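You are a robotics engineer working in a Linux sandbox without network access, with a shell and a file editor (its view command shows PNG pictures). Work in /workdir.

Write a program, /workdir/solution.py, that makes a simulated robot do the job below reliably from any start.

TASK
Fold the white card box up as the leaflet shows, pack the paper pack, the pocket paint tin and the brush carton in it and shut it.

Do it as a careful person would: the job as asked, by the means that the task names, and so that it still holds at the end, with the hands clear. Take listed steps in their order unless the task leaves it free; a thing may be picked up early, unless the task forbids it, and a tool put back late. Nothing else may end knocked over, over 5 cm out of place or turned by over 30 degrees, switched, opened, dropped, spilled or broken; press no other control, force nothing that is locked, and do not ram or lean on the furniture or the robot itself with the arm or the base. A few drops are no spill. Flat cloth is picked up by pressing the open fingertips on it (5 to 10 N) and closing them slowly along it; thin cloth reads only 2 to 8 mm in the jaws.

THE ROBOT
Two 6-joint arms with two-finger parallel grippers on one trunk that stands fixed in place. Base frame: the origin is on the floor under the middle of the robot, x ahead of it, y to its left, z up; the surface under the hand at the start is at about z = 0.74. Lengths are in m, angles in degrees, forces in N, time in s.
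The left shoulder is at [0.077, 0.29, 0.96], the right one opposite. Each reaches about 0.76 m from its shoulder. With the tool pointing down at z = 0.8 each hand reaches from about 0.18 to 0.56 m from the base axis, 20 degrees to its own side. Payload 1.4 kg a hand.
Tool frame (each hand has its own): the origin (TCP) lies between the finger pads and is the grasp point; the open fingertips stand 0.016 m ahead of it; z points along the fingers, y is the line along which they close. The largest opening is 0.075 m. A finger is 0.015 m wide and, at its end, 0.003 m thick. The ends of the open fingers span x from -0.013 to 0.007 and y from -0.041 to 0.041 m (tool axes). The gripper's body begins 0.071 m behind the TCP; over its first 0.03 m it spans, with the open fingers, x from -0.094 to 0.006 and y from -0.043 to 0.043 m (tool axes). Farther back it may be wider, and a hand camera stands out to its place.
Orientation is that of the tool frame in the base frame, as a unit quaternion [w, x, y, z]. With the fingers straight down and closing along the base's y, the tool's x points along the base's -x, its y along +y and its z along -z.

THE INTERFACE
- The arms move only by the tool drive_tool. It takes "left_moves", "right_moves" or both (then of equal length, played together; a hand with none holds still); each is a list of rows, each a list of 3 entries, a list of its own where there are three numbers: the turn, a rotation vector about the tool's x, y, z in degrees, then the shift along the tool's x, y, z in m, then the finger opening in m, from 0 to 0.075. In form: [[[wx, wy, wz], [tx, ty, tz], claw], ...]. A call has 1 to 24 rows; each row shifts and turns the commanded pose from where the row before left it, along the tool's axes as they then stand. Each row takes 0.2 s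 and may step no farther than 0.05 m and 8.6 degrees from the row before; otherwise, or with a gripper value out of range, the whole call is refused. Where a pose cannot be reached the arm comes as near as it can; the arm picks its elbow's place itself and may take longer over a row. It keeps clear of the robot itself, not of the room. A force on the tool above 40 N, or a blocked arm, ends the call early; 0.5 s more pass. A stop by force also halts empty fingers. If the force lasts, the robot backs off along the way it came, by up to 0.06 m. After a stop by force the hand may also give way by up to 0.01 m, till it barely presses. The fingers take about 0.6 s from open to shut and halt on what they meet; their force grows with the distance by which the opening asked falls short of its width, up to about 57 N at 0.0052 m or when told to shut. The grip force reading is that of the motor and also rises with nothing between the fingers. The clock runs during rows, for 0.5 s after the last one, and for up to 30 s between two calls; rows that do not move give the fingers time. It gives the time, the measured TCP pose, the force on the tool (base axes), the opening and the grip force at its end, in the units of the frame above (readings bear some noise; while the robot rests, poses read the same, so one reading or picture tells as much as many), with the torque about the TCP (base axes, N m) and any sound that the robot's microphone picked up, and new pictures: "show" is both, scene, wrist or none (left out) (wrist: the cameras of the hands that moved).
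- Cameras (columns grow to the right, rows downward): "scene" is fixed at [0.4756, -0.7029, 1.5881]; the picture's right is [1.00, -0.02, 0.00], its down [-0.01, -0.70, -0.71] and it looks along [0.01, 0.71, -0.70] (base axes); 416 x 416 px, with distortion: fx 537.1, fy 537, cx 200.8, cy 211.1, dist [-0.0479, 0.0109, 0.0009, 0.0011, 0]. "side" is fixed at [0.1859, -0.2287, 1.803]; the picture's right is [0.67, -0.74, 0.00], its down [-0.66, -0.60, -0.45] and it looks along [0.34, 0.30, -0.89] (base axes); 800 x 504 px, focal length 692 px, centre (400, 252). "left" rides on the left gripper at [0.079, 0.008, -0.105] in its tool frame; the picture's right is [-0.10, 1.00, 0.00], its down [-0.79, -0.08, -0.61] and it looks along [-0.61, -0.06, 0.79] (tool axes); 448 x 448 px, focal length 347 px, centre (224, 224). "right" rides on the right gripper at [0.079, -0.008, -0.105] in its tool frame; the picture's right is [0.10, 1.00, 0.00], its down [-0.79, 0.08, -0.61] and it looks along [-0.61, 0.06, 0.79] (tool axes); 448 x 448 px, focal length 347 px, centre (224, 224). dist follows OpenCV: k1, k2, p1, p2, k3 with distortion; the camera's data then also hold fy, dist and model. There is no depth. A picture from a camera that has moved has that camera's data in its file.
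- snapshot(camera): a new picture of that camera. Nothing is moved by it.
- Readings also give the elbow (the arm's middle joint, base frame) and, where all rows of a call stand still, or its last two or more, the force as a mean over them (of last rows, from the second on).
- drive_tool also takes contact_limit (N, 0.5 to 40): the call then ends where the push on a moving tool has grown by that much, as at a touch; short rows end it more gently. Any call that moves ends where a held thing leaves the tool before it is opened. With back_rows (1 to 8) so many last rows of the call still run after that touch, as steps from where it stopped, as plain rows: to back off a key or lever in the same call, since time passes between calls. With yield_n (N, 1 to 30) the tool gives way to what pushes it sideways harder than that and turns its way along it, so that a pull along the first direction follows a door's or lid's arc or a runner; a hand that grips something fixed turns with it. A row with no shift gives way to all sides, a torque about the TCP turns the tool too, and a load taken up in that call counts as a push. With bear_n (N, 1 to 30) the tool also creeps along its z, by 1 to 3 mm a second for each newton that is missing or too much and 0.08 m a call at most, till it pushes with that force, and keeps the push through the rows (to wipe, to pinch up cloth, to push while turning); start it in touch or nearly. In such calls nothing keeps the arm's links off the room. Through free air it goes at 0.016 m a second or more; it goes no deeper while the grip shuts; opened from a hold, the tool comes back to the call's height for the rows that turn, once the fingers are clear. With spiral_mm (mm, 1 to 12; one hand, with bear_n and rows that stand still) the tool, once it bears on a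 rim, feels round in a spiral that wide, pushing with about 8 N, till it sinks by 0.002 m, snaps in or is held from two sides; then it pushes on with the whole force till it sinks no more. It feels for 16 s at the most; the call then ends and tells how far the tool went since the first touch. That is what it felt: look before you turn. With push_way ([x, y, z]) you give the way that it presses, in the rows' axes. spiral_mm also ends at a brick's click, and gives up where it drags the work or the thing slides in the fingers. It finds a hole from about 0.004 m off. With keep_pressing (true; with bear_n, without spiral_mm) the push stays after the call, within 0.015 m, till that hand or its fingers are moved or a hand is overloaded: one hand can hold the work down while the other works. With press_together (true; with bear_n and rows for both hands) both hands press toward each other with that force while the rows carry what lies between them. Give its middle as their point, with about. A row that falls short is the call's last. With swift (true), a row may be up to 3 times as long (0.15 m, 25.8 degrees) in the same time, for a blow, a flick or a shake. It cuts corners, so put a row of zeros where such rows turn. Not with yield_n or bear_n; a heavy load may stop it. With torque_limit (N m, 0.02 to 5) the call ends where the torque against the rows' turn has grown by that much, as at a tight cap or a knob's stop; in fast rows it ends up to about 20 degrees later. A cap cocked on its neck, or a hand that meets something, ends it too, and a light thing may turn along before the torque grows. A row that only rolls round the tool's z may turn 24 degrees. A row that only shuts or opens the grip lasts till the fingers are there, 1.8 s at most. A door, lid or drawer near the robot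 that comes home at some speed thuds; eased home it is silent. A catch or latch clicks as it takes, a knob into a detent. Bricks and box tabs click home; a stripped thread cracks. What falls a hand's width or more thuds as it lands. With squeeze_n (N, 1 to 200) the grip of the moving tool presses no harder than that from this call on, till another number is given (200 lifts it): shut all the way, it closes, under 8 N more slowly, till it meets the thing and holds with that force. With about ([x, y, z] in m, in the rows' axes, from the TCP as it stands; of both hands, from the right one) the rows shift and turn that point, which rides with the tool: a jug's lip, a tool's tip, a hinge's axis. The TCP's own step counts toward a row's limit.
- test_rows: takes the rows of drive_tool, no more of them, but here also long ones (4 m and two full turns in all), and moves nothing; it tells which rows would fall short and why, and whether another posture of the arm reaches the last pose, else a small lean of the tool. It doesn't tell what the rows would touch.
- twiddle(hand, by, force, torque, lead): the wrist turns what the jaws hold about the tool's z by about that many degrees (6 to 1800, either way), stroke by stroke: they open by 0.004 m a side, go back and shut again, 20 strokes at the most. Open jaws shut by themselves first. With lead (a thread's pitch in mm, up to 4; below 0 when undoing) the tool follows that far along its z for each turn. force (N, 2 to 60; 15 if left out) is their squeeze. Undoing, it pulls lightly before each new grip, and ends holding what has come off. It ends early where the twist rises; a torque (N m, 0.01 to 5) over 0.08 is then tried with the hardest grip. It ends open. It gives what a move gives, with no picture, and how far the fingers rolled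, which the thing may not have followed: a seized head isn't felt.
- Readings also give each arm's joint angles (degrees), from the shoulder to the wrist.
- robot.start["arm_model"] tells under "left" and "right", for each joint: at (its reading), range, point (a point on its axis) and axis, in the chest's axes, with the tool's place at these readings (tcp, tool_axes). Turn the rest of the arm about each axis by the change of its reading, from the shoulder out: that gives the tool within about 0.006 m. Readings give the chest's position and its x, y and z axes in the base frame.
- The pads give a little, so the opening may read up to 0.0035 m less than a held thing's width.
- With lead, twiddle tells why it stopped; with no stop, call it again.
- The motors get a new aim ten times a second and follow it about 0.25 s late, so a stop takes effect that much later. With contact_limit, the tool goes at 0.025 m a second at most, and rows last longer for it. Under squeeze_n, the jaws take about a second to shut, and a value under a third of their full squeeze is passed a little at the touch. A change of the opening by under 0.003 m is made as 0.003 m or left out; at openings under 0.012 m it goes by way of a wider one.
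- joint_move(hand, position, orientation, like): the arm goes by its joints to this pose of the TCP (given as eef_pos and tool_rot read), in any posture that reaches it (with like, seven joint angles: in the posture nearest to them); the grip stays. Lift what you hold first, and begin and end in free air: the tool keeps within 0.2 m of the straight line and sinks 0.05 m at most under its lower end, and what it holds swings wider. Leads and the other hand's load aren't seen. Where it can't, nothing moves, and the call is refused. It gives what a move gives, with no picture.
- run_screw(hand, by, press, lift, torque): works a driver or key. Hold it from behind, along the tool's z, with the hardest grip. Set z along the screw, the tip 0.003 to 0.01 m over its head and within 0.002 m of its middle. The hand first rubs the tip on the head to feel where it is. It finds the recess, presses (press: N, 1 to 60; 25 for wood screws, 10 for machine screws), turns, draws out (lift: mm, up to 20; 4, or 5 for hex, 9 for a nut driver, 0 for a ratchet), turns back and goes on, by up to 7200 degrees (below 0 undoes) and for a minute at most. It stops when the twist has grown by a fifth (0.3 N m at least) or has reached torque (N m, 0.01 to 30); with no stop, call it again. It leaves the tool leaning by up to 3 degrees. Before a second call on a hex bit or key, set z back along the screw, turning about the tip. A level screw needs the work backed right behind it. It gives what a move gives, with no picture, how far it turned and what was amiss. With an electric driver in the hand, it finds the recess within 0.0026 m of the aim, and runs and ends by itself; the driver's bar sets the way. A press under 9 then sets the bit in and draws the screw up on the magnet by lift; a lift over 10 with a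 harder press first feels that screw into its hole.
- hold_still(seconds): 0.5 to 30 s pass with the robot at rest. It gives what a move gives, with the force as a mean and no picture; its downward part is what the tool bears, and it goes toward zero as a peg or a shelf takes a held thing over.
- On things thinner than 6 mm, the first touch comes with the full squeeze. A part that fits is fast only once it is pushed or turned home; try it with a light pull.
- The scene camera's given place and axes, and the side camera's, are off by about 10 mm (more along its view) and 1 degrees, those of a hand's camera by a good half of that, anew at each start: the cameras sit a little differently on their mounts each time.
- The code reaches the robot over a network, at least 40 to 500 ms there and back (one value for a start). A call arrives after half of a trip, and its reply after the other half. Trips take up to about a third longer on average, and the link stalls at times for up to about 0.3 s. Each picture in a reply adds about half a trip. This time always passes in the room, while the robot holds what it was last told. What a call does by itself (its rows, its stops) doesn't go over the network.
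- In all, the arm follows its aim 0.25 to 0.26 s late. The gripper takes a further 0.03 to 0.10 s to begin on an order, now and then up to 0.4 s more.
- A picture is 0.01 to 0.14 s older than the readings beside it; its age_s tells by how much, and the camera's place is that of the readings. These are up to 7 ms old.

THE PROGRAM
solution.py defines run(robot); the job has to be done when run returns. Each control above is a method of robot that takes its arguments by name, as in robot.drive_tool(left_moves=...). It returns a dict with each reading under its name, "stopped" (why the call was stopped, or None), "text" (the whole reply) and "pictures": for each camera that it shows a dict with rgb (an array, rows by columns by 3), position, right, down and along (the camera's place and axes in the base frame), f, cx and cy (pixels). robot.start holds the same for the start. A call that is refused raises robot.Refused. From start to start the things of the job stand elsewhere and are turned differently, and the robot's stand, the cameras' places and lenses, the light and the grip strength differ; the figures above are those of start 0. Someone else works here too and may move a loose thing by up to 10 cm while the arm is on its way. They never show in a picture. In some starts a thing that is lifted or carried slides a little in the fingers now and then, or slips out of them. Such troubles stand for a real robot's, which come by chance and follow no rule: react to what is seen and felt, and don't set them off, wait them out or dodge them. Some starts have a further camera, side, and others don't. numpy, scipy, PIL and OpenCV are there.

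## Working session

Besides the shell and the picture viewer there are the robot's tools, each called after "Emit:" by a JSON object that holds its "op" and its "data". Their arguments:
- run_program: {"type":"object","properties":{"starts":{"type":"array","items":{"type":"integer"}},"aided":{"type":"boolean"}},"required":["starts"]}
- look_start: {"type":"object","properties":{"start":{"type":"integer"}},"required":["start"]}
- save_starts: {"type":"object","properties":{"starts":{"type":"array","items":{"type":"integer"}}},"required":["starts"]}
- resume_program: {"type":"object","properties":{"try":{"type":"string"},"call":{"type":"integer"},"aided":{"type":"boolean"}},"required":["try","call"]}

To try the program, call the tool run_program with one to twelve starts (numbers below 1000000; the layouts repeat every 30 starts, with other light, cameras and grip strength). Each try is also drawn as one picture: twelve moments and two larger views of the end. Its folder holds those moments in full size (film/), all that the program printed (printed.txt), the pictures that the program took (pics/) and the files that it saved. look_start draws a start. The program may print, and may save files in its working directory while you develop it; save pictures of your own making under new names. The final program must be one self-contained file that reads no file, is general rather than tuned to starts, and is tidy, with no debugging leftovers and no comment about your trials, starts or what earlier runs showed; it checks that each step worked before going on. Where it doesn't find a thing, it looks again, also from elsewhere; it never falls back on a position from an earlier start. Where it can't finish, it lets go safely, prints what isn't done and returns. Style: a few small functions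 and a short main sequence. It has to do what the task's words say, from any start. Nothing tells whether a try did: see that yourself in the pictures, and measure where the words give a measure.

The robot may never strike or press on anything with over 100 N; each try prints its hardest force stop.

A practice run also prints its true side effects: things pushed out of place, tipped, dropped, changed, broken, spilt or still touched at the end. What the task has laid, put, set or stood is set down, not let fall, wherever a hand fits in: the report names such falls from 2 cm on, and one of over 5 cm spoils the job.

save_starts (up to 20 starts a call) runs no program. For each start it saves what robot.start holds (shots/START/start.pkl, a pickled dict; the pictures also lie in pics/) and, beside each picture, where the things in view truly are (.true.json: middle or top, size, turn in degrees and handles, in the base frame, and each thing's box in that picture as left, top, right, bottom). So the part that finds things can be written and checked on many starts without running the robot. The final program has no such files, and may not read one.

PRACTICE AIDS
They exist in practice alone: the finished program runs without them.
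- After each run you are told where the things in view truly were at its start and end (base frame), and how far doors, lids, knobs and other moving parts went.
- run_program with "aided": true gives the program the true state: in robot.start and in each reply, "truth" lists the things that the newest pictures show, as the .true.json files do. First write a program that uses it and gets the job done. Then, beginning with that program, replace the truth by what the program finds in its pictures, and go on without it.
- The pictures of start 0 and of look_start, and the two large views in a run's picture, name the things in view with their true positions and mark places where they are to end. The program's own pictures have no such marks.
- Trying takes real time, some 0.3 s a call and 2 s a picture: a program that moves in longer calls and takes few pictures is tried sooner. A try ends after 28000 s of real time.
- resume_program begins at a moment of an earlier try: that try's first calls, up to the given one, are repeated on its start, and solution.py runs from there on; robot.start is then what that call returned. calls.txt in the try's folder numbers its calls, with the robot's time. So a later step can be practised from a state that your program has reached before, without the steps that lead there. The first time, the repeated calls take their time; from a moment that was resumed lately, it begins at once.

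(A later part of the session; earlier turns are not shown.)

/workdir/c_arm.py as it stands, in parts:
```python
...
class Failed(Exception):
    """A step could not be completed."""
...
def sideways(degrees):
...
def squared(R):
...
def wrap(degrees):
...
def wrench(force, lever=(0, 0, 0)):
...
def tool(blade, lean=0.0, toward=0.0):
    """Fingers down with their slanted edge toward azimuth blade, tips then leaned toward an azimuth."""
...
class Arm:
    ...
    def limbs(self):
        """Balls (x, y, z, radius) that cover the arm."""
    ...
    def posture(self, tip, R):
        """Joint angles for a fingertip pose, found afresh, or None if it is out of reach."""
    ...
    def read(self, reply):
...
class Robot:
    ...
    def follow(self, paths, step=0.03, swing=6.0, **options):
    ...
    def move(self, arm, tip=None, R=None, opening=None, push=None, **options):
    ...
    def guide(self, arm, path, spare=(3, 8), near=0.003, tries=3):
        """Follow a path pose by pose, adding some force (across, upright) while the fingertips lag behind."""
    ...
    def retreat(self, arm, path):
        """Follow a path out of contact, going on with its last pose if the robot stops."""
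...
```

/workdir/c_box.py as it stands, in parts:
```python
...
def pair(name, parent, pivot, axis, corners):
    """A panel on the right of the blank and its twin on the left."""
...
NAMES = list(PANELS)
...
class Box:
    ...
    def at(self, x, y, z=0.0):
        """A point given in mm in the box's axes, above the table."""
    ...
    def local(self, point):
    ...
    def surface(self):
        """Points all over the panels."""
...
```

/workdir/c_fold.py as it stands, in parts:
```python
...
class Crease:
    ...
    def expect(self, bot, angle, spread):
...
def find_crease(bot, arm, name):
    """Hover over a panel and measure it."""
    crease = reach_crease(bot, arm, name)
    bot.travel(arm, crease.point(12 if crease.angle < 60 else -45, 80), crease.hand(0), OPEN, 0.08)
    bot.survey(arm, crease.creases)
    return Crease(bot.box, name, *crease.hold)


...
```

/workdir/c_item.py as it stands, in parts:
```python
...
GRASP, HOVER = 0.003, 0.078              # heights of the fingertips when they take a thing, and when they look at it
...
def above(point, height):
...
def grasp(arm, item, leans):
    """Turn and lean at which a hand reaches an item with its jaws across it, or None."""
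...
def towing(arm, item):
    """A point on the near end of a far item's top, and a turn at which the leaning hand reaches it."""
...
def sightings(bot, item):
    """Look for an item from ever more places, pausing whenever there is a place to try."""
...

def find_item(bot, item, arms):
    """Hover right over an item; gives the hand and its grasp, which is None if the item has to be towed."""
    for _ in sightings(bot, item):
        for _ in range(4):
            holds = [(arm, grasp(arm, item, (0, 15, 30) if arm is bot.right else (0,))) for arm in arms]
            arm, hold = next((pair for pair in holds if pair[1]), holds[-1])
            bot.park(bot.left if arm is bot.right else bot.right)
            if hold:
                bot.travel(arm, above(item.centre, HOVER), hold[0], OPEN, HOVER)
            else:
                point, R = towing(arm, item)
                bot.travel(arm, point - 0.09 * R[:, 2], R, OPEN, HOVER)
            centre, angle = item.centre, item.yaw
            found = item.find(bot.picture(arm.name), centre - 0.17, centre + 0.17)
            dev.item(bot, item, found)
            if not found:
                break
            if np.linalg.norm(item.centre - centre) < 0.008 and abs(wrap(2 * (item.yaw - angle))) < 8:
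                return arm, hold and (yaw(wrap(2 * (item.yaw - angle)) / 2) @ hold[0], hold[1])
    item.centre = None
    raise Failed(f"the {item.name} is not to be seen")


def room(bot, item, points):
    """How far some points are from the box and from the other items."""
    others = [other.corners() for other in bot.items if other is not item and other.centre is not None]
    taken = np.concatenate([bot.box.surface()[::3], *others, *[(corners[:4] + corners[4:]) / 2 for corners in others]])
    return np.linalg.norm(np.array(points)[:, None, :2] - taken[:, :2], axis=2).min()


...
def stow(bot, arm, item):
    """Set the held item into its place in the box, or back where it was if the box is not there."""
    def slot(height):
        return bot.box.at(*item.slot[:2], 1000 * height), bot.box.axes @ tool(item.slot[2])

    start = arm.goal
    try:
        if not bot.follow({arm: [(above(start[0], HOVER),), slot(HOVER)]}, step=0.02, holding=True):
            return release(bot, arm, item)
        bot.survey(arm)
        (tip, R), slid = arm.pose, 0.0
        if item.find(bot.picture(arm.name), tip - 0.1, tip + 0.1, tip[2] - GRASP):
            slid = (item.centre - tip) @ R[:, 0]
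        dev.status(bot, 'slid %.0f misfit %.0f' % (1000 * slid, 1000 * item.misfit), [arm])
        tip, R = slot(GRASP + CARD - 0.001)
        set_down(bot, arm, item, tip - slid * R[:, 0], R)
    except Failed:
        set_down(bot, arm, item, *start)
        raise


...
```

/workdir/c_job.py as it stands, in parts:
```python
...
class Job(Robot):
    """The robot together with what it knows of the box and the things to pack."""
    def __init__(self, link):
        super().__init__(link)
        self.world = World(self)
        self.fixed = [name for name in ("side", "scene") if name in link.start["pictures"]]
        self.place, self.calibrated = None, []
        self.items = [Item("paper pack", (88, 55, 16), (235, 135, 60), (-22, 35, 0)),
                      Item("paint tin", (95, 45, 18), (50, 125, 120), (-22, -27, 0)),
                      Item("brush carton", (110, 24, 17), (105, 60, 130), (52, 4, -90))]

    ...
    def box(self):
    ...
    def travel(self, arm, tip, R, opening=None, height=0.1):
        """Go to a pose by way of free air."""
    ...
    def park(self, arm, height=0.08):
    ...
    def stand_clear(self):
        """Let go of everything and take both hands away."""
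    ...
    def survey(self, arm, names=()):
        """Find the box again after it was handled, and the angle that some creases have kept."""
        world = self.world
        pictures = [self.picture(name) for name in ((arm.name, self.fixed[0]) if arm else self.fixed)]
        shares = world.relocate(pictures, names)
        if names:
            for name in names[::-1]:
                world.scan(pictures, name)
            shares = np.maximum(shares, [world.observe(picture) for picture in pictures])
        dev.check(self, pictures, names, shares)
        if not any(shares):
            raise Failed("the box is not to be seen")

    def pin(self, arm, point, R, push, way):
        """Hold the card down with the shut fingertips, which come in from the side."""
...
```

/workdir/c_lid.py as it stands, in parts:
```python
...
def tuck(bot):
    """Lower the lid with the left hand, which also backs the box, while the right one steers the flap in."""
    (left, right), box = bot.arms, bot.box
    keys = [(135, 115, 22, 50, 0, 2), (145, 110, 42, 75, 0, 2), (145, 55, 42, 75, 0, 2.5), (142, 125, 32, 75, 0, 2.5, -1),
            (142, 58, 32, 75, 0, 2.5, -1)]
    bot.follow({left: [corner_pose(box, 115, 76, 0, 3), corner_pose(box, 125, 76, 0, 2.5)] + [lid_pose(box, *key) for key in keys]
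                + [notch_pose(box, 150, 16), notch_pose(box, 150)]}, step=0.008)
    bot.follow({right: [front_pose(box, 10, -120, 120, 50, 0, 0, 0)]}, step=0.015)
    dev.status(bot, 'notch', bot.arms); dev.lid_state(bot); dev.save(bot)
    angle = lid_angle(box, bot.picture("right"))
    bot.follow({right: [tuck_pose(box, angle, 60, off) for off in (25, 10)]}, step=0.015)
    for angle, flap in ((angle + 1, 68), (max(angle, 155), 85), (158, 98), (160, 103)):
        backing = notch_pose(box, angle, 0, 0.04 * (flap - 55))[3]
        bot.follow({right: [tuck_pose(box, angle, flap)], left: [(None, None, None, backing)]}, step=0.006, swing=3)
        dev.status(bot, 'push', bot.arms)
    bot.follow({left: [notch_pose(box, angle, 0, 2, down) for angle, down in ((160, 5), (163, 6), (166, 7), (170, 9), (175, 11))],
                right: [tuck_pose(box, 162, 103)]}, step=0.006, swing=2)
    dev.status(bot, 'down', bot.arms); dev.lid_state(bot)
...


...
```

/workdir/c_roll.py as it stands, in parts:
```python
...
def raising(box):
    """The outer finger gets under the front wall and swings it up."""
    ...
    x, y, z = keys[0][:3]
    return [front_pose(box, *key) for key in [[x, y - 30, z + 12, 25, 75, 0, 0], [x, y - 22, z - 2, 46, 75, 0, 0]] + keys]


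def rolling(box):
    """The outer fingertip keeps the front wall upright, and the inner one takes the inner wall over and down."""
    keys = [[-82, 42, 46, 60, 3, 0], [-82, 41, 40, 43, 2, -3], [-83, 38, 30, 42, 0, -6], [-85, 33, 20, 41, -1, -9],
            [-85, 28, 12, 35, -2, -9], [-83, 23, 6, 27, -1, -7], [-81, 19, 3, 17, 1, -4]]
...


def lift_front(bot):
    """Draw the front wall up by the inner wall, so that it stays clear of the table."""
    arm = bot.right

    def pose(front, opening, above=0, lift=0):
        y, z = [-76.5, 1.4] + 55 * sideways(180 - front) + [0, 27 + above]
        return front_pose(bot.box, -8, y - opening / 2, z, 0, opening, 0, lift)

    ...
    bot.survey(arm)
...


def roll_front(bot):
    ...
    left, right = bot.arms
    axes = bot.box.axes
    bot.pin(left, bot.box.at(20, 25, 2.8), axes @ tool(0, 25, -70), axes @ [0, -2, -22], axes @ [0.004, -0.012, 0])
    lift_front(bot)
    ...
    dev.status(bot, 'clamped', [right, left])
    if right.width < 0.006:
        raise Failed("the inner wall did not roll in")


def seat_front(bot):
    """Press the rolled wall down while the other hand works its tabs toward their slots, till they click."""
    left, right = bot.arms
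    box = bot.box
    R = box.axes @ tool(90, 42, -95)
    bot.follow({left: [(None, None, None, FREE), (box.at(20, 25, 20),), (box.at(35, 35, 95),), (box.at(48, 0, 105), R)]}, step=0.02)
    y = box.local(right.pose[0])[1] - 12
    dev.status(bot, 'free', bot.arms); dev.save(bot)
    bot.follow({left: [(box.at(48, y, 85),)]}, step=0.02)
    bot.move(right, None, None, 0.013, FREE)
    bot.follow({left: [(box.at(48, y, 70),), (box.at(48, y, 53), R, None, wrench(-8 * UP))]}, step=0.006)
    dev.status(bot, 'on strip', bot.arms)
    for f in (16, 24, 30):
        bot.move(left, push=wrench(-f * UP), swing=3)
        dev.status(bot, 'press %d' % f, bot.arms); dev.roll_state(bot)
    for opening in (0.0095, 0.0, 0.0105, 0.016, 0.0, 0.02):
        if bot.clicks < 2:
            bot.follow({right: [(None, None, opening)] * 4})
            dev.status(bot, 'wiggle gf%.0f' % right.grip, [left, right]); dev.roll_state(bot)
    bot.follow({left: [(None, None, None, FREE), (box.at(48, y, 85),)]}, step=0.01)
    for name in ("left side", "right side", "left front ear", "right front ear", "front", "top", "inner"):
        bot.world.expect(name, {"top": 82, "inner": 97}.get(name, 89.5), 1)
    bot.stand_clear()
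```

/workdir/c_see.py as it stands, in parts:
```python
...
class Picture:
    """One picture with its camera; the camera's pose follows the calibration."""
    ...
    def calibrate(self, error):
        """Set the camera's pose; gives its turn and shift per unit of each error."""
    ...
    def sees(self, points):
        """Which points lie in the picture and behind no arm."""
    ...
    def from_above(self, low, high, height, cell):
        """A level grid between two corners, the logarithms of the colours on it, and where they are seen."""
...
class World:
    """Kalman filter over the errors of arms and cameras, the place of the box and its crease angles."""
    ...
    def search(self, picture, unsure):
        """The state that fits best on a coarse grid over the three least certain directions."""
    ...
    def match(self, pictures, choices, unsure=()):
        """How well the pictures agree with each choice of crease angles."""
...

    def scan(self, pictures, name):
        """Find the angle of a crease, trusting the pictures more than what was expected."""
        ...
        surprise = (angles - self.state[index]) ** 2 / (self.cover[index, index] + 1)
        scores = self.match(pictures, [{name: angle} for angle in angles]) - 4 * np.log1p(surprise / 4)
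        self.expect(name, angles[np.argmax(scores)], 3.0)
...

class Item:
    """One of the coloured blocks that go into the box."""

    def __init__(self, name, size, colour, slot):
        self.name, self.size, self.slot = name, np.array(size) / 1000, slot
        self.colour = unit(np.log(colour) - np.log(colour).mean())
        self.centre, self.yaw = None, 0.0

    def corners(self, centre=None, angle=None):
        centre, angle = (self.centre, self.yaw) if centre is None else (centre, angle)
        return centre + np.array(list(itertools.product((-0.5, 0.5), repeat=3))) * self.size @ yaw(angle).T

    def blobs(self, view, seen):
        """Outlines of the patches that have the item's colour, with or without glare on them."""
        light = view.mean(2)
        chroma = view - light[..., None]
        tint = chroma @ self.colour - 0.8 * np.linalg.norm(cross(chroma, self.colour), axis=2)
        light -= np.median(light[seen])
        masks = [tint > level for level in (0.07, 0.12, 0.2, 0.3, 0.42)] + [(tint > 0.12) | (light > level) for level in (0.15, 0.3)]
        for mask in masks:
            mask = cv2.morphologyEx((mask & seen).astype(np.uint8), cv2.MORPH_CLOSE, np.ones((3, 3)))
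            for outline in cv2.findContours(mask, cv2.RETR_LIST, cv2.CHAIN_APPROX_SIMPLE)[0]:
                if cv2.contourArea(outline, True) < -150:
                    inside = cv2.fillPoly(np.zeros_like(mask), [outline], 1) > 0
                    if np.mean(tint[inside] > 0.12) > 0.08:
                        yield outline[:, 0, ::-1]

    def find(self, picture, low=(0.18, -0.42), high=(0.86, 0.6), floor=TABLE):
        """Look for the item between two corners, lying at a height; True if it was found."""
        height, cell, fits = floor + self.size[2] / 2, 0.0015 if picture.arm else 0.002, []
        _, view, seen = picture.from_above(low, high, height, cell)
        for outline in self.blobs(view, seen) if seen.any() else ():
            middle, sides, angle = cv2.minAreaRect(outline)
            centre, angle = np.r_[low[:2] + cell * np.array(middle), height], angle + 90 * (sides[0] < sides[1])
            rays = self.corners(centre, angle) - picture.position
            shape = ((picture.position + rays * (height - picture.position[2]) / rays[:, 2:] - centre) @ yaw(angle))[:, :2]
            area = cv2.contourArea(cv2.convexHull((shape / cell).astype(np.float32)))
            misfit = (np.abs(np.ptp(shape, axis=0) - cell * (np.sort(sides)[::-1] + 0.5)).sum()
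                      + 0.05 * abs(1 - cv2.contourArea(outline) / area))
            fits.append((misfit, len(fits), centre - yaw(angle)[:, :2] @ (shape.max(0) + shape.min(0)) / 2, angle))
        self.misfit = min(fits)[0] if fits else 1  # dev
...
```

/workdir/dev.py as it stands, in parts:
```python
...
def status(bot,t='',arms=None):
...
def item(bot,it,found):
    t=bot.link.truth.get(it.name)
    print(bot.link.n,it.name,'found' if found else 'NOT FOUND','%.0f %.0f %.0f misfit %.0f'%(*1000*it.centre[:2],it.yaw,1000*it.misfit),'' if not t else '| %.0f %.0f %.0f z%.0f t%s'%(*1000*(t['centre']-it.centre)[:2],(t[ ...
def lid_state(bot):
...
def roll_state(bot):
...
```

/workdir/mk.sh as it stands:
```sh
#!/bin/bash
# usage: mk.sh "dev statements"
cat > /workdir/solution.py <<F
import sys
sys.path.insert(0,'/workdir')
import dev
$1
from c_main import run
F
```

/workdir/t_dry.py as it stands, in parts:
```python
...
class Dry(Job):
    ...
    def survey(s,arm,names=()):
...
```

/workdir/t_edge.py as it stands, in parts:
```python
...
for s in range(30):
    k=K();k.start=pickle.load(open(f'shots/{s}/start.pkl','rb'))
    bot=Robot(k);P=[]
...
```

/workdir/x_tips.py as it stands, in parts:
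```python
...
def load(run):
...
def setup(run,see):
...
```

View /workdir/v/a.png

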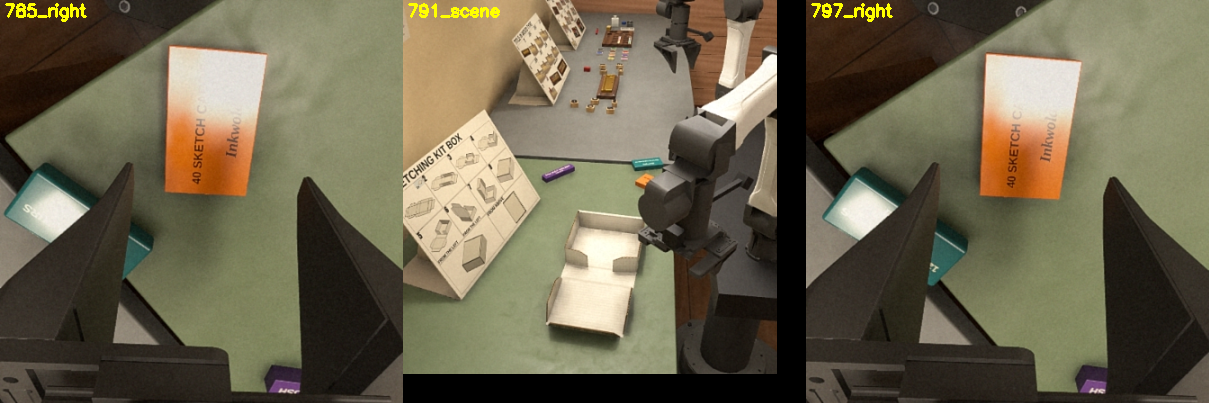

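```bash
cd /workdir && cat > x_pic.py <<'E'
import json,glob
from x_tips import *
def picture(bot,run,name):
    d=json.load(open(f'runs/{run}/pics/{name}.json'));d['rgb']=cv2.imread(f'runs/{run}/pics/{name}.png')[...,::-1].copy();cam=name.split('_')[1]
    if cam in('left','right'):
        arm=getattr(bot,cam);arm.read(bot.link.start);A,p=Picture(cam,bot.link.start['pictures'][cam],bot).given
        R=squared([d['right'],d['down'],d['along']]).T@A;tip=np.array(d['position'])-R@p
        e=arm.error;arm.error=0*e;arm.q=arm.posture(tip,R);arm.error=e
    P=Picture(cam,d,bot);P.calibrate(bot.world.state[World.PARTS[cam]]);P.limbs=P.limbs[:1];return P
E
cat > t_c.py <<'E'
from x_pic import *
bot=setup('092_start18',717);print(bot.right.error,bot.left.error)
P=picture(bot,'092_start18','785_right');it=bot.items[0];c=np.array([.28,-.11,.748])
print(it.find(P,c-.17,c+.17),it.misfit,P.position,bot.right.pose[0])
g,view,seen=P.from_above(c-.17,c+.17,.756,.0015);im=(np.exp(view)-12).clip(0,255).astype(np.uint8)[...,::-1].copy();im[~seen]//=3
for o in it.blobs(view,seen): print(np.round(np.array(cv2.minAreaRect(o)[1])*1.5),np.round(cv2.minAreaRect(o)[0]));cv2.polylines(im,[o[:,::-1].copy()],True,(255,0,0))
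cv2.imwrite('v/a.png',cv2.resize(im,None,fx=2,fy=2))
E
python3 t_c.py
```

```text
[ 1.419 -0.565  1.209  0.968  2.106  1.446  0.03   0.066  0.118  0.161  0.038 -0.083 -0.032  0.14  -0.179 -0.141  0.133  0.438 -8.51  -2.92   3.596] [-0.592 -1.517  0.595  1.97  -0.948  0.524 -0.059 -0.01  -0.041 -0.099  0.108  0.091  0.075  0.263  0.262  0.785 -0.127 -0.451  4.839  0.46  -5.996]
False 0.024142514481384596 [ 0.229 -0.096  0.945] [ 0.278 -0.112  0.815]
[27. 31.] [110.   8.]
[279. 248.] [143.  97.]
[ 54. 127.] [159. 160.]
[25. 29.] [110.   8.]
[190. 257.] [131.  77.]
[56. 89.] [107. 115.]
[ 62. 146.] [57. 77.]
[56. 60.] [115. 109.]
[ 50. 105.] [53. 74.]
[55. 51.] [118. 108.]
[49. 89.] [53. 70.]
[ 55. 129.] [158. 160.]
[30. 70.] [106.  21.]
[213. 250.] [131.  82.]
[ 54. 127.] [159. 160.]
[25. 70.] [107.  21.]
[190. 257.] [131.  77.]
```

View /workdir/v/a.png

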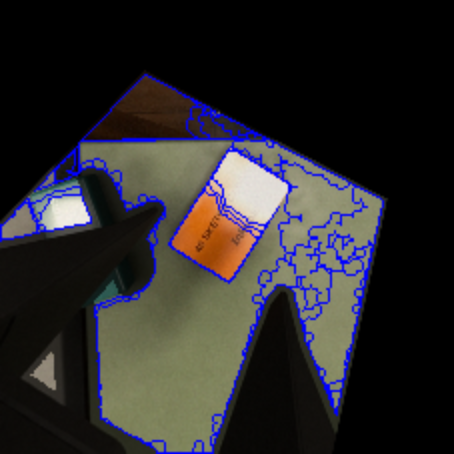

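```bash
cd /workdir && cp c_see.py old/c_see_blob.py && python3 - <<'E'
s=open('c_see.py').read()
a=s.index('class Item:')
s=s[:a]+'''class Item:
    """One of the coloured blocks that go into the box."""

    def __init__(self, name, size, hues, slot):
        self.name, self.size, self.hues, self.slot = name, np.array(size) / 1000, hues, slot
        self.centre, self.yaw = None, 0.0

    def outline(self):
        """The corners of its footprint, and the points between them."""
        return self.centre + np.array(list(itertools.product((-0.5, 0, 0.5), (-0.5, 0.5), (0,)))) * self.size @ yaw(self.yaw).T

    def evidence(self, view, seen):
        """Where a view has the item's colour, where it has another one rather than glare, and how its edges run."""
        hue, saturation, value = cv2.split(cv2.cvtColor(np.exp(view), cv2.COLOR_RGB2HSV))
        value /= np.percentile(value[seen], 60)
        first, last, pale = self.hues
        own = (hue > first) & (hue < last) & (saturation > pale) & (value > 2 * pale)
        other = ~own & ((saturation > pale + 0.05) | (value < 1.0))
        x, y = [cv2.Sobel(cv2.GaussianBlur(view, (0, 0), 0.9), -1, *order) / 8 for order in ((0, 1), (1, 0))]
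        size = np.maximum((x * x + y * y).sum(2), 0.01)
        layers = np.dstack([own, other, (x * x - y * y).sum(2) / size, (2 * x * y).sum(2) / size])
        return (layers * cv2.erode(seen.astype(np.uint8), None)[..., None]).astype(np.float32)

    def patterns(self, angle, cell):
        """Weights for the evidence: over the item's top, and for all that speaks for it lying there."""
        steps = np.arange(-34, 35) * cell
        beyond = np.abs(np.dstack(np.meshgrid(steps, steps, indexing="ij")) @ yaw(angle)[:2, :2]) - self.size[:2] / 2
        inside, ring, edge = [weights / weights.sum() for weights in (
            beyond.max(2) < 0, np.abs(beyond.max(2) - 0.008) < 0.004, np.maximum(1 - np.abs(beyond.max(2)) / cell, 0))]
        edge = (edge * (1 - 2 * beyond.argmax(2)))[..., None] * sideways(2 * angle)
        return np.float32(inside), np.float32(np.dstack([-0.7 * ring, -inside, edge]))

    def find(self, picture, low=(0.14, -0.45), high=(0.88, 0.55), floor=TABLE):
        """Look for the item between two corners, lying at a height; True if it was found."""
        cell, best = 0.002, (0,)
        grid, view, seen = picture.from_above(low, high, floor + self.size[2], cell)
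        evidence = self.evidence(view, seen) if seen.any() else None
        for angle in range(0, 180, 3) if seen.any() else ():
            inside, pattern = self.patterns(angle, cell)
            score = np.sqrt(np.abs(cv2.matchTemplate(evidence[..., 0], inside, cv2.TM_CCORR)))
            score += cv2.matchTemplate(evidence, pattern, cv2.TM_CCORR)
            i, j = np.unravel_index(score.argmax(), score.shape)
            best = max(best, (score[i, j], angle, *grid[i + 34, j + 34] - self.size[2] / 2 * UP))
        self.score = best[0]  # dev
        if best[0] < (1.0 if picture.arm else 0.7):
            return False
        self.yaw, self.centre = best[1], np.array(best[2:])
        return True
'''
open('c_see.py','w').write(s)
s=open('c_job.py').read()
s=s.replace("(235, 135, 60)","(8, 42, 0.33)").replace("(50, 125, 120)","(150, 205, 0.2)").replace("(105, 60, 130)","(245, 325, 0.15)")
open('c_job.py','w').write(s)
s=open('c_item.py').read()
s=s.replace('''    others = [other.corners() for other in bot.items if other is not item and other.centre is not None]
    taken = np.concatenate([bot.box.surface()[::3], *others, *[(corners[:4] + corners[4:]) / 2 for corners in others]])
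''','''    others = [other.outline() for other in bot.items if other is not item and other.centre is not None]
    taken = np.concatenate([bot.box.surface()[::3], *others])
''').replace(".corners()",".outline()").replace("'slid %.0f misfit %.0f' % (1000 * slid, 1000 * item.misfit)","'slid %.0f score %.2f' % (1000 * slid, item.score)")
open('c_item.py','w').write(s)
s=open('dev.py').read()
s=s.replace("misfit %.0f'%(*1000*it.centre[:2],it.yaw,1000*it.misfit)","score %.2f'%(*1000*it.centre[:2],it.yaw,it.score)")
open('dev.py','w').write(s)
E
cat > t_item.py <<'E'
from c_job import *
import pickle,time,sys
class K: pass
LAY=pickle.load(open('lay.pkl','rb'))
for s in range(int(sys.argv[1]),30,2):
    k=K();k.start=pickle.load(open(f'shots/{s}/start.pkl','rb'))
    bot=Job(k);o=[];t0=time.time()
    for n in('side','scene','right'):
        p=Picture(n,k.start['pictures'][n],bot);p.calibrate(np.zeros(21 if p.arm else 6));row=[]
        for it,t in zip(bot.items,LAY[s]['items']):
            it.centre,it.yaw=np.array(t['centre']),t['yaw'];vis=p.sees(it.outline()).mean()
            if it.find(p):
                e,a=1000*np.linalg.norm(it.centre-t['centre']),abs((it.yaw-t['yaw']+90)%180-90)
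                row.append('%.1f'%it.score+('' if e<45 and a<12 else '!%.0f/%.0f'%(e,a)))
            else: row.append(('M%.1f' if vis==1 else '(%.1f)')%it.score)
        o.append(' '.join(row))
    print('%2d'%s,' | '.join(o),'%.0fs'%(time.time()-t0))
E
python3 t_item.py 0 > v/o0 & python3 t_item.py 1 > v/o1; wait; sort -n v/o0 v/o1
```

```text
 0 1.9 1.6 1.8 | 1.8 1.8 1.7 | (0.3) (0.3) (0.4) 19s
 1 1.9 0.9 1.7 | (0.5) (0.5) (0.5) | 1.1 (0.4) (0.2) 19s
 2 1.9 0.9 1.7 | 1.7 1.7 1.7 | (0.1) (0.1) (0.1) 16s
 3 1.9 1.4 1.7 | 1.8 M0.7 1.8 | (0.1) (0.1) (0.1) 15s
 4 0.7 1.6 1.7 | 1.7 1.6 (0.4) | 1.2 (0.4) 1.7 15s
 5 1.8 0.9 1.6 | 1.1 1.8 1.4 | (0.1) (0.1) (0.1) 15s
 6 (0.4) (0.5) (0.4) | 1.9 1.8 0.9 | 1.8 (0.5) (0.6) 15s
 7 1.8 1.0 1.7 | 1.6 1.1 1.4 | (0.1) (0.1) (0.4) 15s
 8 1.9 1.0 1.8 | 1.9 1.8 1.8 | (0.1) (0.1) (0.6) 14s
 9 1.6 1.8 0.9 | (0.4) (0.5) 1.7 | 1.8 1.8 1.4 15s
10 1.0 1.6 1.7 | 1.8 1.1 1.8 | (0.1) (0.1) (0.1) 15s
11 1.9 M0.7 1.6 | (0.4) (0.5) 1.6 | 1.4 (0.3) (0.4) 16s
12 (0.5) 0.8 (0.4) | (0.5) (0.7) (0.5) | 1.9 1.7 (0.6) 15s
13 1.6 (0.5) 1.8 | (0.5) 1.7!50/0 0.9!65/11 | 1.7 1.7 1.5 15s
14 1.7 (0.5) 1.0 | 1.3 1.8 1.4 | 1.6 1.8 1.5 15s
15 1.0 0.8 1.2 | 1.5 (0.5) 1.2 | 1.7 1.5 (0.5) 15s
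16 1.3 1.1 1.7 | 1.8 1.8 1.7 | (0.1) (0.1) (0.3) 16s
17 1.6 1.8 1.4 | 1.5!48/1 1.3 1.4 | 1.7 1.6 1.7 15s
18 1.8 1.8 1.0 | 1.6 (0.5) 1.4 | 1.2!472/21 1.3 1.7 15s
19 1.9 1.8 1.2 | 1.9 1.8 1.8 | (0.3) (0.3) (0.3) 15s
20 1.3 1.0 1.7 | 1.7 1.2 1.7 | 1.2!113/11 1.3!70/3 1.5!101/0 15s
21 1.8 1.7 1.7 | 1.5 1.1 (0.5) | 1.9 1.4 1.6 15s
22 1.3 1.7 1.7 | 1.7 1.6 1.5 | 1.9 1.6 1.6 15s
23 1.9 1.8 0.9 | (0.5) (0.5) 1.0 | (0.7) (0.3) (0.4) 15s
24 0.9 1.6 1.7 | (0.4) (0.5) 1.4 | (0.1) (0.1) (0.1) 15s
25 1.4 1.1 1.2 | 1.7 1.6 1.4 | (0.7) (0.1) (0.1) 15s
26 1.4 1.3 0.8 | (0.4) 1.2 0.9 | 1.9 1.4 1.7 15s
27 0.9 1.8 1.7 | 1.1 1.7 1.6 | (0.1) (0.1) (0.1) 15s
28 (0.5) 1.0 0.8 | (0.5) (0.5) (0.5) | 1.9 1.5 1.7 14s
29 1.8 1.8 1.5 | 0.9!7/80 1.3 1.6 | 1.9 1.3 1.5 14s
```

```bash
cd /workdir && python3 - <<'E'
s=open('c_see.py').read()
s=s.replace('''lying at a height; True if it was found."""''','''lying at a height; gives how clearly it is seen, or 0."""''')
s=s.replace('''        if best[0] < (1.0 if picture.arm else 0.7):
            return False
        self.yaw, self.centre = best[1], np.array(best[2:])
        return True''','''        if best[0] < 0.75:
            return 0.0
        self.yaw, self.centre = best[1], np.array(best[2:])
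        return best[0]''')
s=s.replace('''    def scan(self, pictures, name):''','''    def doubtful(self):
        return [name for name, variance in zip(NAMES, np.diag(self.cover)[self.ANGLES]) if variance > 120]

    def scan(self, pictures, name, unsure=()):''').replace("[{name: angle} for angle in angles]) - 4","[{name: angle} for angle in angles], unsure) - 4")
open('c_see.py','w').write(s)
s=open('c_job.py').read()
s=s.replace('''        world = self.world
        pictures = [self.picture(name) for name in ((arm.name''','''        world = self.world
        names = sorted({*names, *world.doubtful()}, key=NAMES.index)
        pictures = [self.picture(name) for name in ((arm.name''')
s=s.replace('''            for name in names[::-1]:
                world.scan(pictures, name)''','''            for k, name in enumerate(names):
                world.scan(pictures, name, names[k + 1:])''')
open('c_job.py','w').write(s)
s=open('c_fold.py').read()
s=s.replace("bot.survey(arm, crease.creases)","bot.survey(arm, (name,))")
open('c_fold.py','w').write(s)
s=open('c_item.py').read()
a=s.index('def find_item');b=s.index('def room')
s=s[:a]+'''def hover(bot, item, arms):
    """Bring the first hand that reaches an item over it; gives the hand and its grasp, or None for towing."""
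    holds = [(arm, grasp(arm, item, (0, 15, 30) if arm is bot.right else (0,))) for arm in arms]
    arm, hold = next((pair for pair in holds if pair[1]), holds[-1])
    bot.park(bot.left if arm is bot.right else bot.right)
    if hold:
        bot.travel(arm, above(item.centre, HOVER), hold[0], OPEN, HOVER)
    else:
        point, R = towing(arm, item)
        bot.travel(arm, point - 0.09 * R[:, 2], R, OPEN, HOVER)
    return arm, hold


def find_item(bot, item, arms):
    """Hover right over an item, seeing it clearly; gives the hand and its grasp."""
    for _ in sightings(bot, item):
        with contextlib.suppress(Failed):
            for _ in range(4):
                (arm, hold), centre, angle = hover(bot, item, arms), item.centre, item.yaw
                clear = item.find(bot.picture(arm.name), centre - 0.19, centre + 0.19)
                dev.item(bot, item, clear)
                turned = wrap(2 * (item.yaw - angle)) / 2
                if np.linalg.norm(item.centre - centre) < 0.009 and abs(turned) < 5:
                    if clear > 1.15:
                        return arm, hold and (yaw(turned) @ hold[0], hold[1])
                    break
    item.centre = None
    raise Failed(f"the {item.name} is not to be seen")


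'''+s[b:]
s=s.replace("tip - 0.1, tip + 0.1, tip[2] - GRASP)","tip - 0.11, tip + 0.11, tip[2] - GRASP)")
open('c_item.py','w').write(s)
s=open('c_roll.py').read()
s=s.replace("[x, y - 30, z + 12, 25, 75, 0, 0]","[x, y - 26, z + 12, 46, 75, 0, 0]").replace("[-85, 33, 20, 41, -1, -9]","[-86, 33, 20, 41, -2, -9]")
s=s.replace('''    lift_front(bot)
    path = raising(bot.box)
    bot.guide(right, path[:2], (2, 4))
    dev.status(bot, 'behind', [right])
    bot.follow({right: path[2:]}, step=0.007, swing=2)
    dev.status(bot, 'raised', [right, left])
''','''    if bot.box["front"] < 17:
        lift_front(bot)
    else:
        bot.travel(right, *raising(bot.box)[0][:3], 0.125)
    path = raising(bot.box)
    bot.guide(right, path[:2], (2, 4))
    dev.status(bot, 'behind', [right])
    bot.world.expect("front", 40, 15)
    if not bot.follow({right: path[2:]}, step=0.007, swing=2):
        raise Failed("the front wall does not come up")
    dev.status(bot, 'raised', [right, left])
''')
s=s.replace('''    if right.width < 0.006:
        raise Failed("the inner wall did not roll in")
''','''    if not 0.005 < right.width < 0.02 or right.pose[0][2] > TABLE + 0.045:
        raise Failed("the inner wall did not roll in")
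    bot.world.expect("top", 40, 8)
    bot.world.expect("inner", 75, 12)
''')
a=s.index('def seat_front')
s=s[:a]+'''def seat_front(bot):
    """Press the rolled wall down with the fingers' slanted edge, while the other hand keeps its tabs over their slots."""
    (left, right), box, clicks = bot.arms, bot.box, bot.clicks
    R = box.axes @ tool(90, 42, -95)
    bot.follow({left: [(None, None, None, FREE), (box.at(20, 25, 20),), (box.at(35, 35, 95),), (box.at(48, 0, 105), R)]}, step=0.02)
    for beyond in (12, 17, 7):
        y = box.local(right.pose[0])[1] - beyond
        bot.move(left, box.at(48, y, 85), step=0.02)
        bot.move(right, None, None, 0.013, FREE)
        bot.follow({left: [(box.at(48, y, 70),), (box.at(48, y, 53), R, None, wrench(-8 * UP))]}, step=0.006)
        bot.move(left, push=wrench(-28 * UP), swing=2)
        dev.status(bot, 'pressed', bot.arms)
        for opening in (0.0, 0.013, 0.0, 0.018):
            if bot.clicks < 2:
                bot.follow({right: [(None, None, opening)] * 4})
                dev.status(bot, 'wiggle gf%.0f' % right.grip, [left, right]); dev.roll_state(bot)
        bot.retreat(left, [(None, None, None, FREE), (box.at(48, y, 85),)])
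        if bot.clicks >= 2:
            break
    else:
        raise Failed("the front wall's tabs did not click home")
    for name in ("left side", "right side", "left front ear", "right front ear", "front", "top", "inner"):
        bot.world.expect(name, {"top": 84, "inner": 95}.get(name, 89.5), 1)
    bot.stand_clear()
'''
s=s.replace("(left, right), box, clicks = bot.arms, bot.box, bot.clicks","(left, right), box = bot.arms, bot.box")
s=s.replace('''    axes = bot.box.axes
    bot.pin(left''','''    axes, bot.clicks = bot.box.axes, 0
    bot.pin(left''')
open('c_roll.py','w').write(s)
E
cat > sm.py <<'E'
import sys,re,glob
for d in sorted(glob.glob('runs/%s_*'%sys.argv[1])):
    print('##',d[5:]);L=open(d+'/log.txt').read().split('\n');cur=None;cnt={};last=''
    def flush():
        if cur: print(cur,' '.join('%s×%d'%x if x[1]>1 else x[0] for x in cnt.items()),'>',last)
    for l in L:
        if l.startswith('=='):
            flush();m=re.match(r'== (.*) t=(\d+) real=(\d+) saved at (\d+)',l);cur='@%s %s:'%(m[4],re.sub(r'^\w+ (in )?the ','',m[1]));cnt={};last=''
        elif re.search(r'Trouble|Not done|STOP(?!.*left the tool)|  ! |NOT FOUND|Traceback|Error|at limit.* 0\.00[3-9]|The box is',l): print('    ',l.strip()[:150])
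        else:
            m=re.match(r'\s*\d* ?(prise|pinched|carried|bent|crushed|turned|squeezed|wiggle|pressed|towed|picked|set down)',l)
            if m: cnt[m[1]]=cnt.get(m[1],0)+1
            if ' see ' in l or ' found ' in l: last=l.split(' ',2)[2]
    flush()
    t=open(d+'/printed.txt').read().strip()
    if t: print(t[-700:])
E
python3 t_dry.py 400,200,-1; ./mk.sh ""
```

```text
(400, 200, -1) 2490 rfE[ gap15 x218 ] lfE[ gap19 x262 ] roll[FAIL the front wall's tabs did not click home @fold_front>seat_front gap13 x218 ]
```

Emit:
{"op": "run_program", "data": {"starts": [21,10], "aided": true}}

```text
start 21: the program ran to its end; ended at 41 s after 25 calls; force stops 0; side effects: none; picture: runs/095_start21/film.png
truly, at the start (base frame, m): white card box middle [0.487, 0.139, 0.741], turned -24.0 degrees; paper pack middle [0.445, -0.105, 0.748], turned -115.0 degrees; white card box inside top [0.488, 0.14, 0.743], turned -24.0 degrees; pocket paint tin middle [0.484, -0.224, 0.749], turned -152.0 degrees; brush carton middle [0.341, -0.138, 0.748], turned 56.0 degrees; white card box left front ear middle [0.344, 0.09, 0.741], turned to -0.0 degrees (shut 90.0, open 0.0); white card box left side middle [0.385, 0.184, 0.741], turned to 0.0 degrees (shut 90.0, open 0.0); white card box inner wall middle [0.423, -0.006, 0.741], turned to 0.0 degrees (shut 90.0, open 0.0); white card box left back ear middle [0.426, 0.276, 0.741], turned to 0.0 degrees (shut 90.0, open 0.0); white card box front wall middle [0.446, 0.046, 0.741], turned to -0.0 degrees (shut 90.0, open 0.0); white card box wall top middle [0.434, 0.02, 0.741], turned to -0.0 degrees (shut 90.0, open 0.0); white card box back wall middle [0.528, 0.232, 0.741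], turned to -0.0 degrees (shut 90.0, open 0.0); white card box right front ear middle [0.548, 0.0, 0.741], turned to -0.0 degrees (shut 90.0, open 0.0); white card box left lid wing middle [0.476, 0.364, 0.741], turned to 0.0 degrees (shut 90.0, open 0.0); white card box right side middle [0.589, 0.094, 0.741], turned to 0.0 degrees (shut 90.0, open 0.0); white card box lid middle [0.567, 0.32, 0.741], turned to 0.0 degrees (shut 90.0, open 0.0)
truly, at the end (base frame, m): white card box middle [0.487, 0.139, 0.741], turned -24.0 degrees; paper pack middle [0.445, -0.105, 0.748], turned -115.0 degrees; white card box inside top [0.488, 0.14, 0.743], turned -24.0 degrees; pocket paint tin middle [0.484, -0.224, 0.749], turned -152.0 degrees; brush carton middle [0.341, -0.138, 0.748], turned 56.0 degrees; brass thumb nut middle [0.369, 0.65, 0.746], turned -90.0 degrees; brass thumb nut middle [0.369, 0.71, 0.746], turned -90.0 degrees; white card box left lid wing middle [0.476, 0.364, 0.741], turned to 0.0 degrees (shut 90.0, open 0.0); white card box left back ear middle [0.426, 0.276, 0.741], turned to 0.0 degrees (shut 90.0, open 0.0); white page block middle [0.534, 0.616, 0.801], turned 0.0 degrees; white card box left side middle [0.385, 0.184, 0.741], turned to 0.0 degrees (shut 90.0, open 0.0); blue divider middle [0.54, 0.661, 0.801], turned 0.0 degrees
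truly, parts that move: white card box left front ear turns from 90 (shut) to 0 (open) degrees: -0 at the start, -0 to -0 on the way, -0 at the end; white card box left side turns from 90 (shut) to 0 (open) degrees: 0 at the start, 0 to 0 on the way, 0 at the end; white card box inner wall turns from 90 (shut) to 0 (open) degrees: 0 at the start, 0 to 0 on the way, 0 at the end; white card box left back ear turns from 90 (shut) to 0 (open) degrees: 0 at the start, 0 to 0 on the way, 0 at the end; white card box front wall turns from 90 (shut) to 0 (open) degrees: -0 at the start, -0 to -0 on the way, -0 at the end; white card box wall top turns from 90 (shut) to 0 (open) degrees: -0 at the start, -0 to -0 on the way, -0 at the end; white card box back wall turns from 90 (shut) to 0 (open) degrees: -0 at the start, -0 to -0 on the way, -0 at the end; white card box right front ear turns from 90 (shut) to 0 (open) degrees: -0 at the start, -0 to -0 on the way, -0 at the end

start 10: the program ran to its end; ended at 1486 s after 644 calls; force stops 0; side effects: none; picture: runs/095_start10/film.png
truly, at the start (base frame, m): white card box middle [0.391, 0.192, 0.741], turned -25.0 degrees; paper pack middle [0.427, -0.098, 0.748], turned -151.0 degrees; white card box inside top [0.392, 0.194, 0.743], turned -25.0 degrees; pocket paint tin middle [0.3, -0.127, 0.749], turned -124.0 degrees; brush carton middle [0.561, -0.11, 0.748], turned 144.0 degrees; white card box left side middle [0.29, 0.239, 0.741], turned to -0.0 degrees (shut 90.0, open 0.0); white card box front wall middle [0.349, 0.1, 0.741], turned to -0.0 degrees (shut 90.0, open 0.0); white card box left front ear middle [0.247, 0.146, 0.741], turned to -0.0 degrees (shut 90.0, open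 0.0); white card box wall top middle [0.337, 0.074, 0.741], turned to -0.0 degrees (shut 90.0, open 0.0); white card box back wall middle [0.434, 0.285, 0.741], turned to -0.0 degrees (shut 90.0, open 0.0); white card box inner wall middle [0.325, 0.049, 0.741], turned to 0.0 degrees (shut 90.0, open 0.0); white card box left back ear middle [0.333, 0.331, 0.741], turned to 0.0 degrees (shut 90.0, open 0.0); white card box right side middle [0.493, 0.145, 0.741], turned to 0.0 degrees (shut 90.0, open 0.0); white card box right front ear middle [0.45, 0.052, 0.741], turned to -0.0 degrees (shut 90.0, open 0.0); white card box right back ear middle [0.535, 0.237, 0.741], turned to 0.0 degrees (shut 90.0, open 0.0); white card box lid middle [0.474, 0.372, 0.741], turned to 0.0 degrees (shut 90.0, open 0.0)
truly, at the end (base frame, m): white card box middle [0.389, 0.202, 0.741], turned -1.0 degrees; paper pack middle [0.36, 0.24, 0.751], turned 179.0 degrees; white card box inside top [0.389, 0.204, 0.743], turned -1.0 degrees; pocket paint tin middle [0.366, 0.174, 0.752], turned -1.0 degrees; brush carton middle [0.561, -0.11, 0.748], turned 144.0 degrees; white card box left lid wing middle [0.311, 0.405, 0.761], turned to 85.4 degrees (shut 90.0, open 0.0); white card box lid flap middle [0.396, 0.482, 0.759], turned to 60.5 degrees (shut 90.0, open 0.0); white card box lid middle [0.394, 0.4, 0.742], turned to -0.1 degrees (shut 90.0, open 0.0); white card box left back ear middle [0.332, 0.281, 0.766], turned to 80.4 degrees (shut 90.0, open 0.0); brass thumb nut middle [0.319, 0.7, 0.746], turned -90.0 degrees; white card box back wall middle [0.392, 0.304, 0.742], turned to 0.0 degrees (shut 90.0, open 0.0); white card box left side middle [0.303, 0.204, 0.767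], turned to 90.1 degrees (shut 90.0, open 0.0); white card box right lid wing middle [0.477, 0.401, 0.761], turned to 88.9 degrees (shut 90.0, open 0.0); brass thumb nut middle [0.319, 0.76, 0.746], turned -90.0 degrees; white page block middle [0.484, 0.666, 0.801], turned 0.0 degrees; white card box right back ear middle [0.45, 0.272, 0.767], turned to 93.4 degrees (shut 90.0, open 0.0)
truly, parts that move: white card box left side turns from 90 (shut) to 0 (open) degrees: -0 at the start, -0 to 139.3 on the way, 90.1 at the end; white card box front wall turns from 90 (shut) to 0 (open) degrees: -0 at the start, -0.5 to 90.6 on the way, 89.5 at the end; white card box left front ear turns from 90 (shut) to 0 (open) degrees: -0 at the start, -9.9 to 154.8 on the way, 89.6 at the end; white card box wall top turns from 90 (shut) to 0 (open) degrees: -0 at the start, -0.1 to 86.5 on the way, 82.4 at the end; white card box back wall turns from 90 (shut) to 0 (open) degrees: -0 at the start, -4.1 to 1.5 on the way, 0 at the end; white card box inner wall turns from 90 (shut) to 0 (open) degrees: 0 at the start, 0 to 124 on the way, 96.7 at the end; white card box left back ear turns from 90 (shut) to 0 (open) degrees: 0 at the start, -9.9 to 160.1 on the way, 80.4 at the end; white card box right side turns from 90 (shut) to 0 (open) degrees: 0 at the start, 0 to 140.4 on the way, 89 at the end
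```

```bash
cd /workdir; python3 sm.py 095
```

```text
## 095_start10
@0 blank:  > at 407 187 -25  | -16 5 -0 t0
@14 make room for folding: prise×2 pinched carried > at 402 219 1  | -16 4 0 t0
@61 right side: pinched×2 carried prise×2 bent crushed > R 81/81 at 381 198 -1  | -15 6 -0 t0
@113 left side: pinched×2 carried bent crushed > L 80/80 at 402 200 -0  | -15 6 0 t0
@147 left back ear: turned > LB 91/92 at 401 201 -0  | -14 5 0 t0
@166 right back ear: turned squeezed > RB 94/95 at 399 206 2 [0.4 0.9] | -15 5 0 t0
@188 right front ear: turned squeezed > RF 90/90 at 393 208 3  | -13 5 -0 t0
@210 left front ear: pinched carried turned > LF 90/89 at 398 203 -0  | -12 4 0 t0
@241 inner wall: prise×3 pinched carried bent > inner 68/64 at 403 202 -1  | -13 4 -0 t0
     ! 327 heard: click, click
@282 front wall: pinched pressed wiggle×2 > at 403 202 -1  | -13 4 -0 t0
     ! 342 right hand out of reach, approached as far as the arm can: row 4 (row 4: the arm would meet the robot's body; short by 0.012 m and 2.0 degrees)
@336 wings and flap: prise×6 pinched×4 bent×3 crushed×2 > flap 60/61 at 406 204 -2  | -11 5 -0 t1
@474 paper pack: picked×2 set down×2 > pack found 369 221 177 score 1.82 | -12 4 0 z11 t0
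@501 paint tin: pinched carried picked set down > tin found 378 171 177 score 1.52 | -12 3 2 z12 t0
     546 brush carton NOT FOUND 546 -120 144 score 0.56 | 15 10 0 z8 t0
     Trouble: the brush carton is not to be seen
     573 brush carton NOT FOUND 530 -86 144 score 0.28 | 31 -24 0 z8 t0
     590 brush carton NOT FOUND 524 -82 144 score 0.23 | 37 -28 0 z8 t0
     Trouble: the brush carton is not to be seen
     640 brush carton NOT FOUND 536 -90 144 score 0.58 | 25 -20 0 z8 t0
     Trouble: the brush carton is not to be seen
     ! 643 right hand out of reach, approached as far as the arm can: row 1 (row 1: joint 4 at its end (1 is at the shoulder); short by 0.015 m and 0.0 deg
     Not done: pack the brush carton, shut the box
@527 brush carton:  > carton found 536 -90 144 score 0.93 | 25 -20 0 z8 t0
## 095_start21
@0 blank:  > at 491 137 -24  | -4 2 -0 t0
     Trouble: the left side is out of reach
     Trouble: the left side is out of reach
     Trouble: the left side is out of reach
     Not done: make room for folding, fold the right side, fold the left side, fold the left back ear, fold the right back ear, fold the right front ear, f
@14 make room for folding:  > at 490 135 -24  | -3 4 -0 t0
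```

```bash
cd /workdir && awk '/== roll/,/== fold the wings/' runs/095_start10/log.txt | tail -16 | cut -c1-140;  awk '/== pack the paper/,0' runs/095_start10/log.txt | cut -c1-130 | head -40; ls runs/095_start10/pics | grep png | tail -42 | head -14 | tr '\n' ' '
```

```text
301 miss -3 -2 r(-34,-59,66)F(-0,2,-0)g60  | -12 4 -0 t0
303 miss -2 2 r(-36,-64,53)F(1,3,-7)g43 top=7 inner=74 | -12 4 -0 t0
306 miss 3 5 r(-37,-68,43)F(1,1,-11)g43 inner=94 R=80 | -12 4 -0 t0
309 miss 5 1 r(-37,-71,39)F(2,-1,-14)g41 front=90 top=14 inner=105 | -12 4 -0 t0
311 miss -2 1 r(-34,-66,31)F(1,-3,-10)g35 L=84 LF=91 top=19 inner=111 R=84 | -12 4 -0 t0
  STOP 313 stopped in row 1 (right hand): the held thing left the tool; the commanded pose is now the measured one
315 miss -1 3 r(-33,-69,21)F(-1,-3,-5)g27 L=86 top=32 inner=121 R=86 | -12 3 -0 t0
318 miss -3 -1 r(-35,-69,20)F(-1,-2,-3)g18 top=42 | -12 3 -0 t0
319 clamped r(-34,-72,20)F(0,0,-5)g9 l(18,26,3)F(0,-2,-20)g0 top=55 inner=124 | -12 3 -0 t0
325 pressed l(37,-87,52)F(0,-2,-30)g0 r(-34,-75,18)F(0,0,-2)g12 top=70 inner=107 | -14 1 1 t1
326 wiggle gf48 l(37,-87,52)F(0,-2,-30)g0 r(-34,-76,18)F(0,0,-2)g8 top=73 | -13 1 1 t1
      front 89.9 top 73.1 inner 107.2
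  ! 327 heard: click, click
327 wiggle gf0 l(38,-87,50)F(-0,-1,-29)g0 r(-34,-76,18)F(-0,0,-2)g13 L=89 top=86 inner=94 R=89 | -13 1 1 t0
      front 89.8 top 86.5 inner 94.0
== fold the wings and flap t=780 real=706 saved at 336
== pack the paper pack t=1070 real=1146 saved at 474
476 paper pack found 432 -106 24 score 1.05 | -5 8 5 z8 t0
478 paper pack found 430 -106 27 score 1.47 | -3 8 2 z8 t0
480 picked gf11 r(15,-320,-1)F(1,1,-9)g55 top=82 back=0 inner=97 lid=-0 flap=61 | -30 -17 -2 t0
482 set down r(-14,-198,1)F(0,2,-9)g55  | -30 -17 -2 t0
487 paper pack found 417 5 0 score 1.91 | -11 4 1 z8 t0
489 paper pack found 417 7 0 score 1.86 | -11 2 1 z8 t0
491 picked gf6 l(15,-197,-0)F(-0,0,-2)g55  | -30 -17 -2 t0
494 see at 386 182 -4 [0.4 0.9] | -10 5 0 t0
495 slid -2 score 1.10 l(-5,54,76)F(0,0,-1)g55  | -10 5 0 t0
497 set down l(-26,37,5)F(-1,-0,-6)g55 LB=86 | -10 5 0 t0
501 paper pack found 369 221 177 score 1.82 | -12 4 0 z11 t0
== pack the paint tin t=1135 real=1196 saved at 501
504 see L 89/89 at 387 181 -4  | -11 5 0 t0
507 pinched 30 gf57 l(-88,29,20)F(0,-1,-1)g2 LB=80 | -13 6 0 t0
508 carried l(-76,44,21)F(0,1,5)g2  | 2 24 3 t0
511 see L 86/90 at 400 200 -2  | -11 5 1 t0
514 paint tin found 308 -128 54 score 1.64 | -8 1 2 z9 t0
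516 picked gf8 l(-85,-332,3)F(0,0,-5)g45  | -11 5 1 t0
520 see at 401 200 -1 [0.6 0.9] | -12 5 0 t0
521 slid 4 score 0.90 l(-25,-29,76)F(0,-0,-0)g45  | -12 5 0 t0
523 set down l(-19,-27,5)F(-1,-0,-5)g45  | -12 5 0 t0
527 paint tin found 378 171 177 score 1.52 | -12 3 2 z12 t0
== pack the brush carton t=1193 real=1248 saved at 527
530 brush carton found 566 -112 144 score 0.83 | -5 2 0 z8 t0
532 brush carton found 560 -106 147 score 0.81 | 1 -4 -3 z8 t0
539 brush carton found 568 -114 144 score 0.85 | -7 4 0 z8 t0
546 brush carton NOT FOUND 546 -120 144 score 0.56 | 15 10 0 z8 t0
550 brush carton found 570 -114 147 score 0.88 | -9 4 -3 z8 t0
560 brush carton found 568 -114 144 score 0.90 | -7 4 0 z8 t0
Trouble: the brush carton is not to be seen
566 see at 400 196 -1  | -11 6 0 t0
571 brush carton found 530 -86 144 score 0.82 | 31 -24 0 z8 t0
573 brush carton NOT FOUND 530 -86 144 score 0.28 | 31 -24 0 z8 t0
576 brush carton found 566 -118 141 score 0.89 | -5 8 3 z8 t0
578 brush carton found 574 -116 147 score 0.87 | -13 6 -3 z8 t0
580 brush carton found 570 -118 144 score 0.85 | -9 8 0 z8 t0
586 brush carton found 558 -112 144 score 0.88 | 3 2 0 z8 t0
588 brush carton found 524 -82 144 score 0.87 | 37 -28 0 z8 t0
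590 brush carton NOT FOUND 524 -82 144 score 0.23 | 37 -28 0 z8 t0
608_right.png 610_right.png 612_right.png 615_left.png 617_left.png 620_right.png 626_side.png 627_scene.png 630_side.png 632_right.png 634_right.png 635_scene.png 637_right.png 639_right.png 
```

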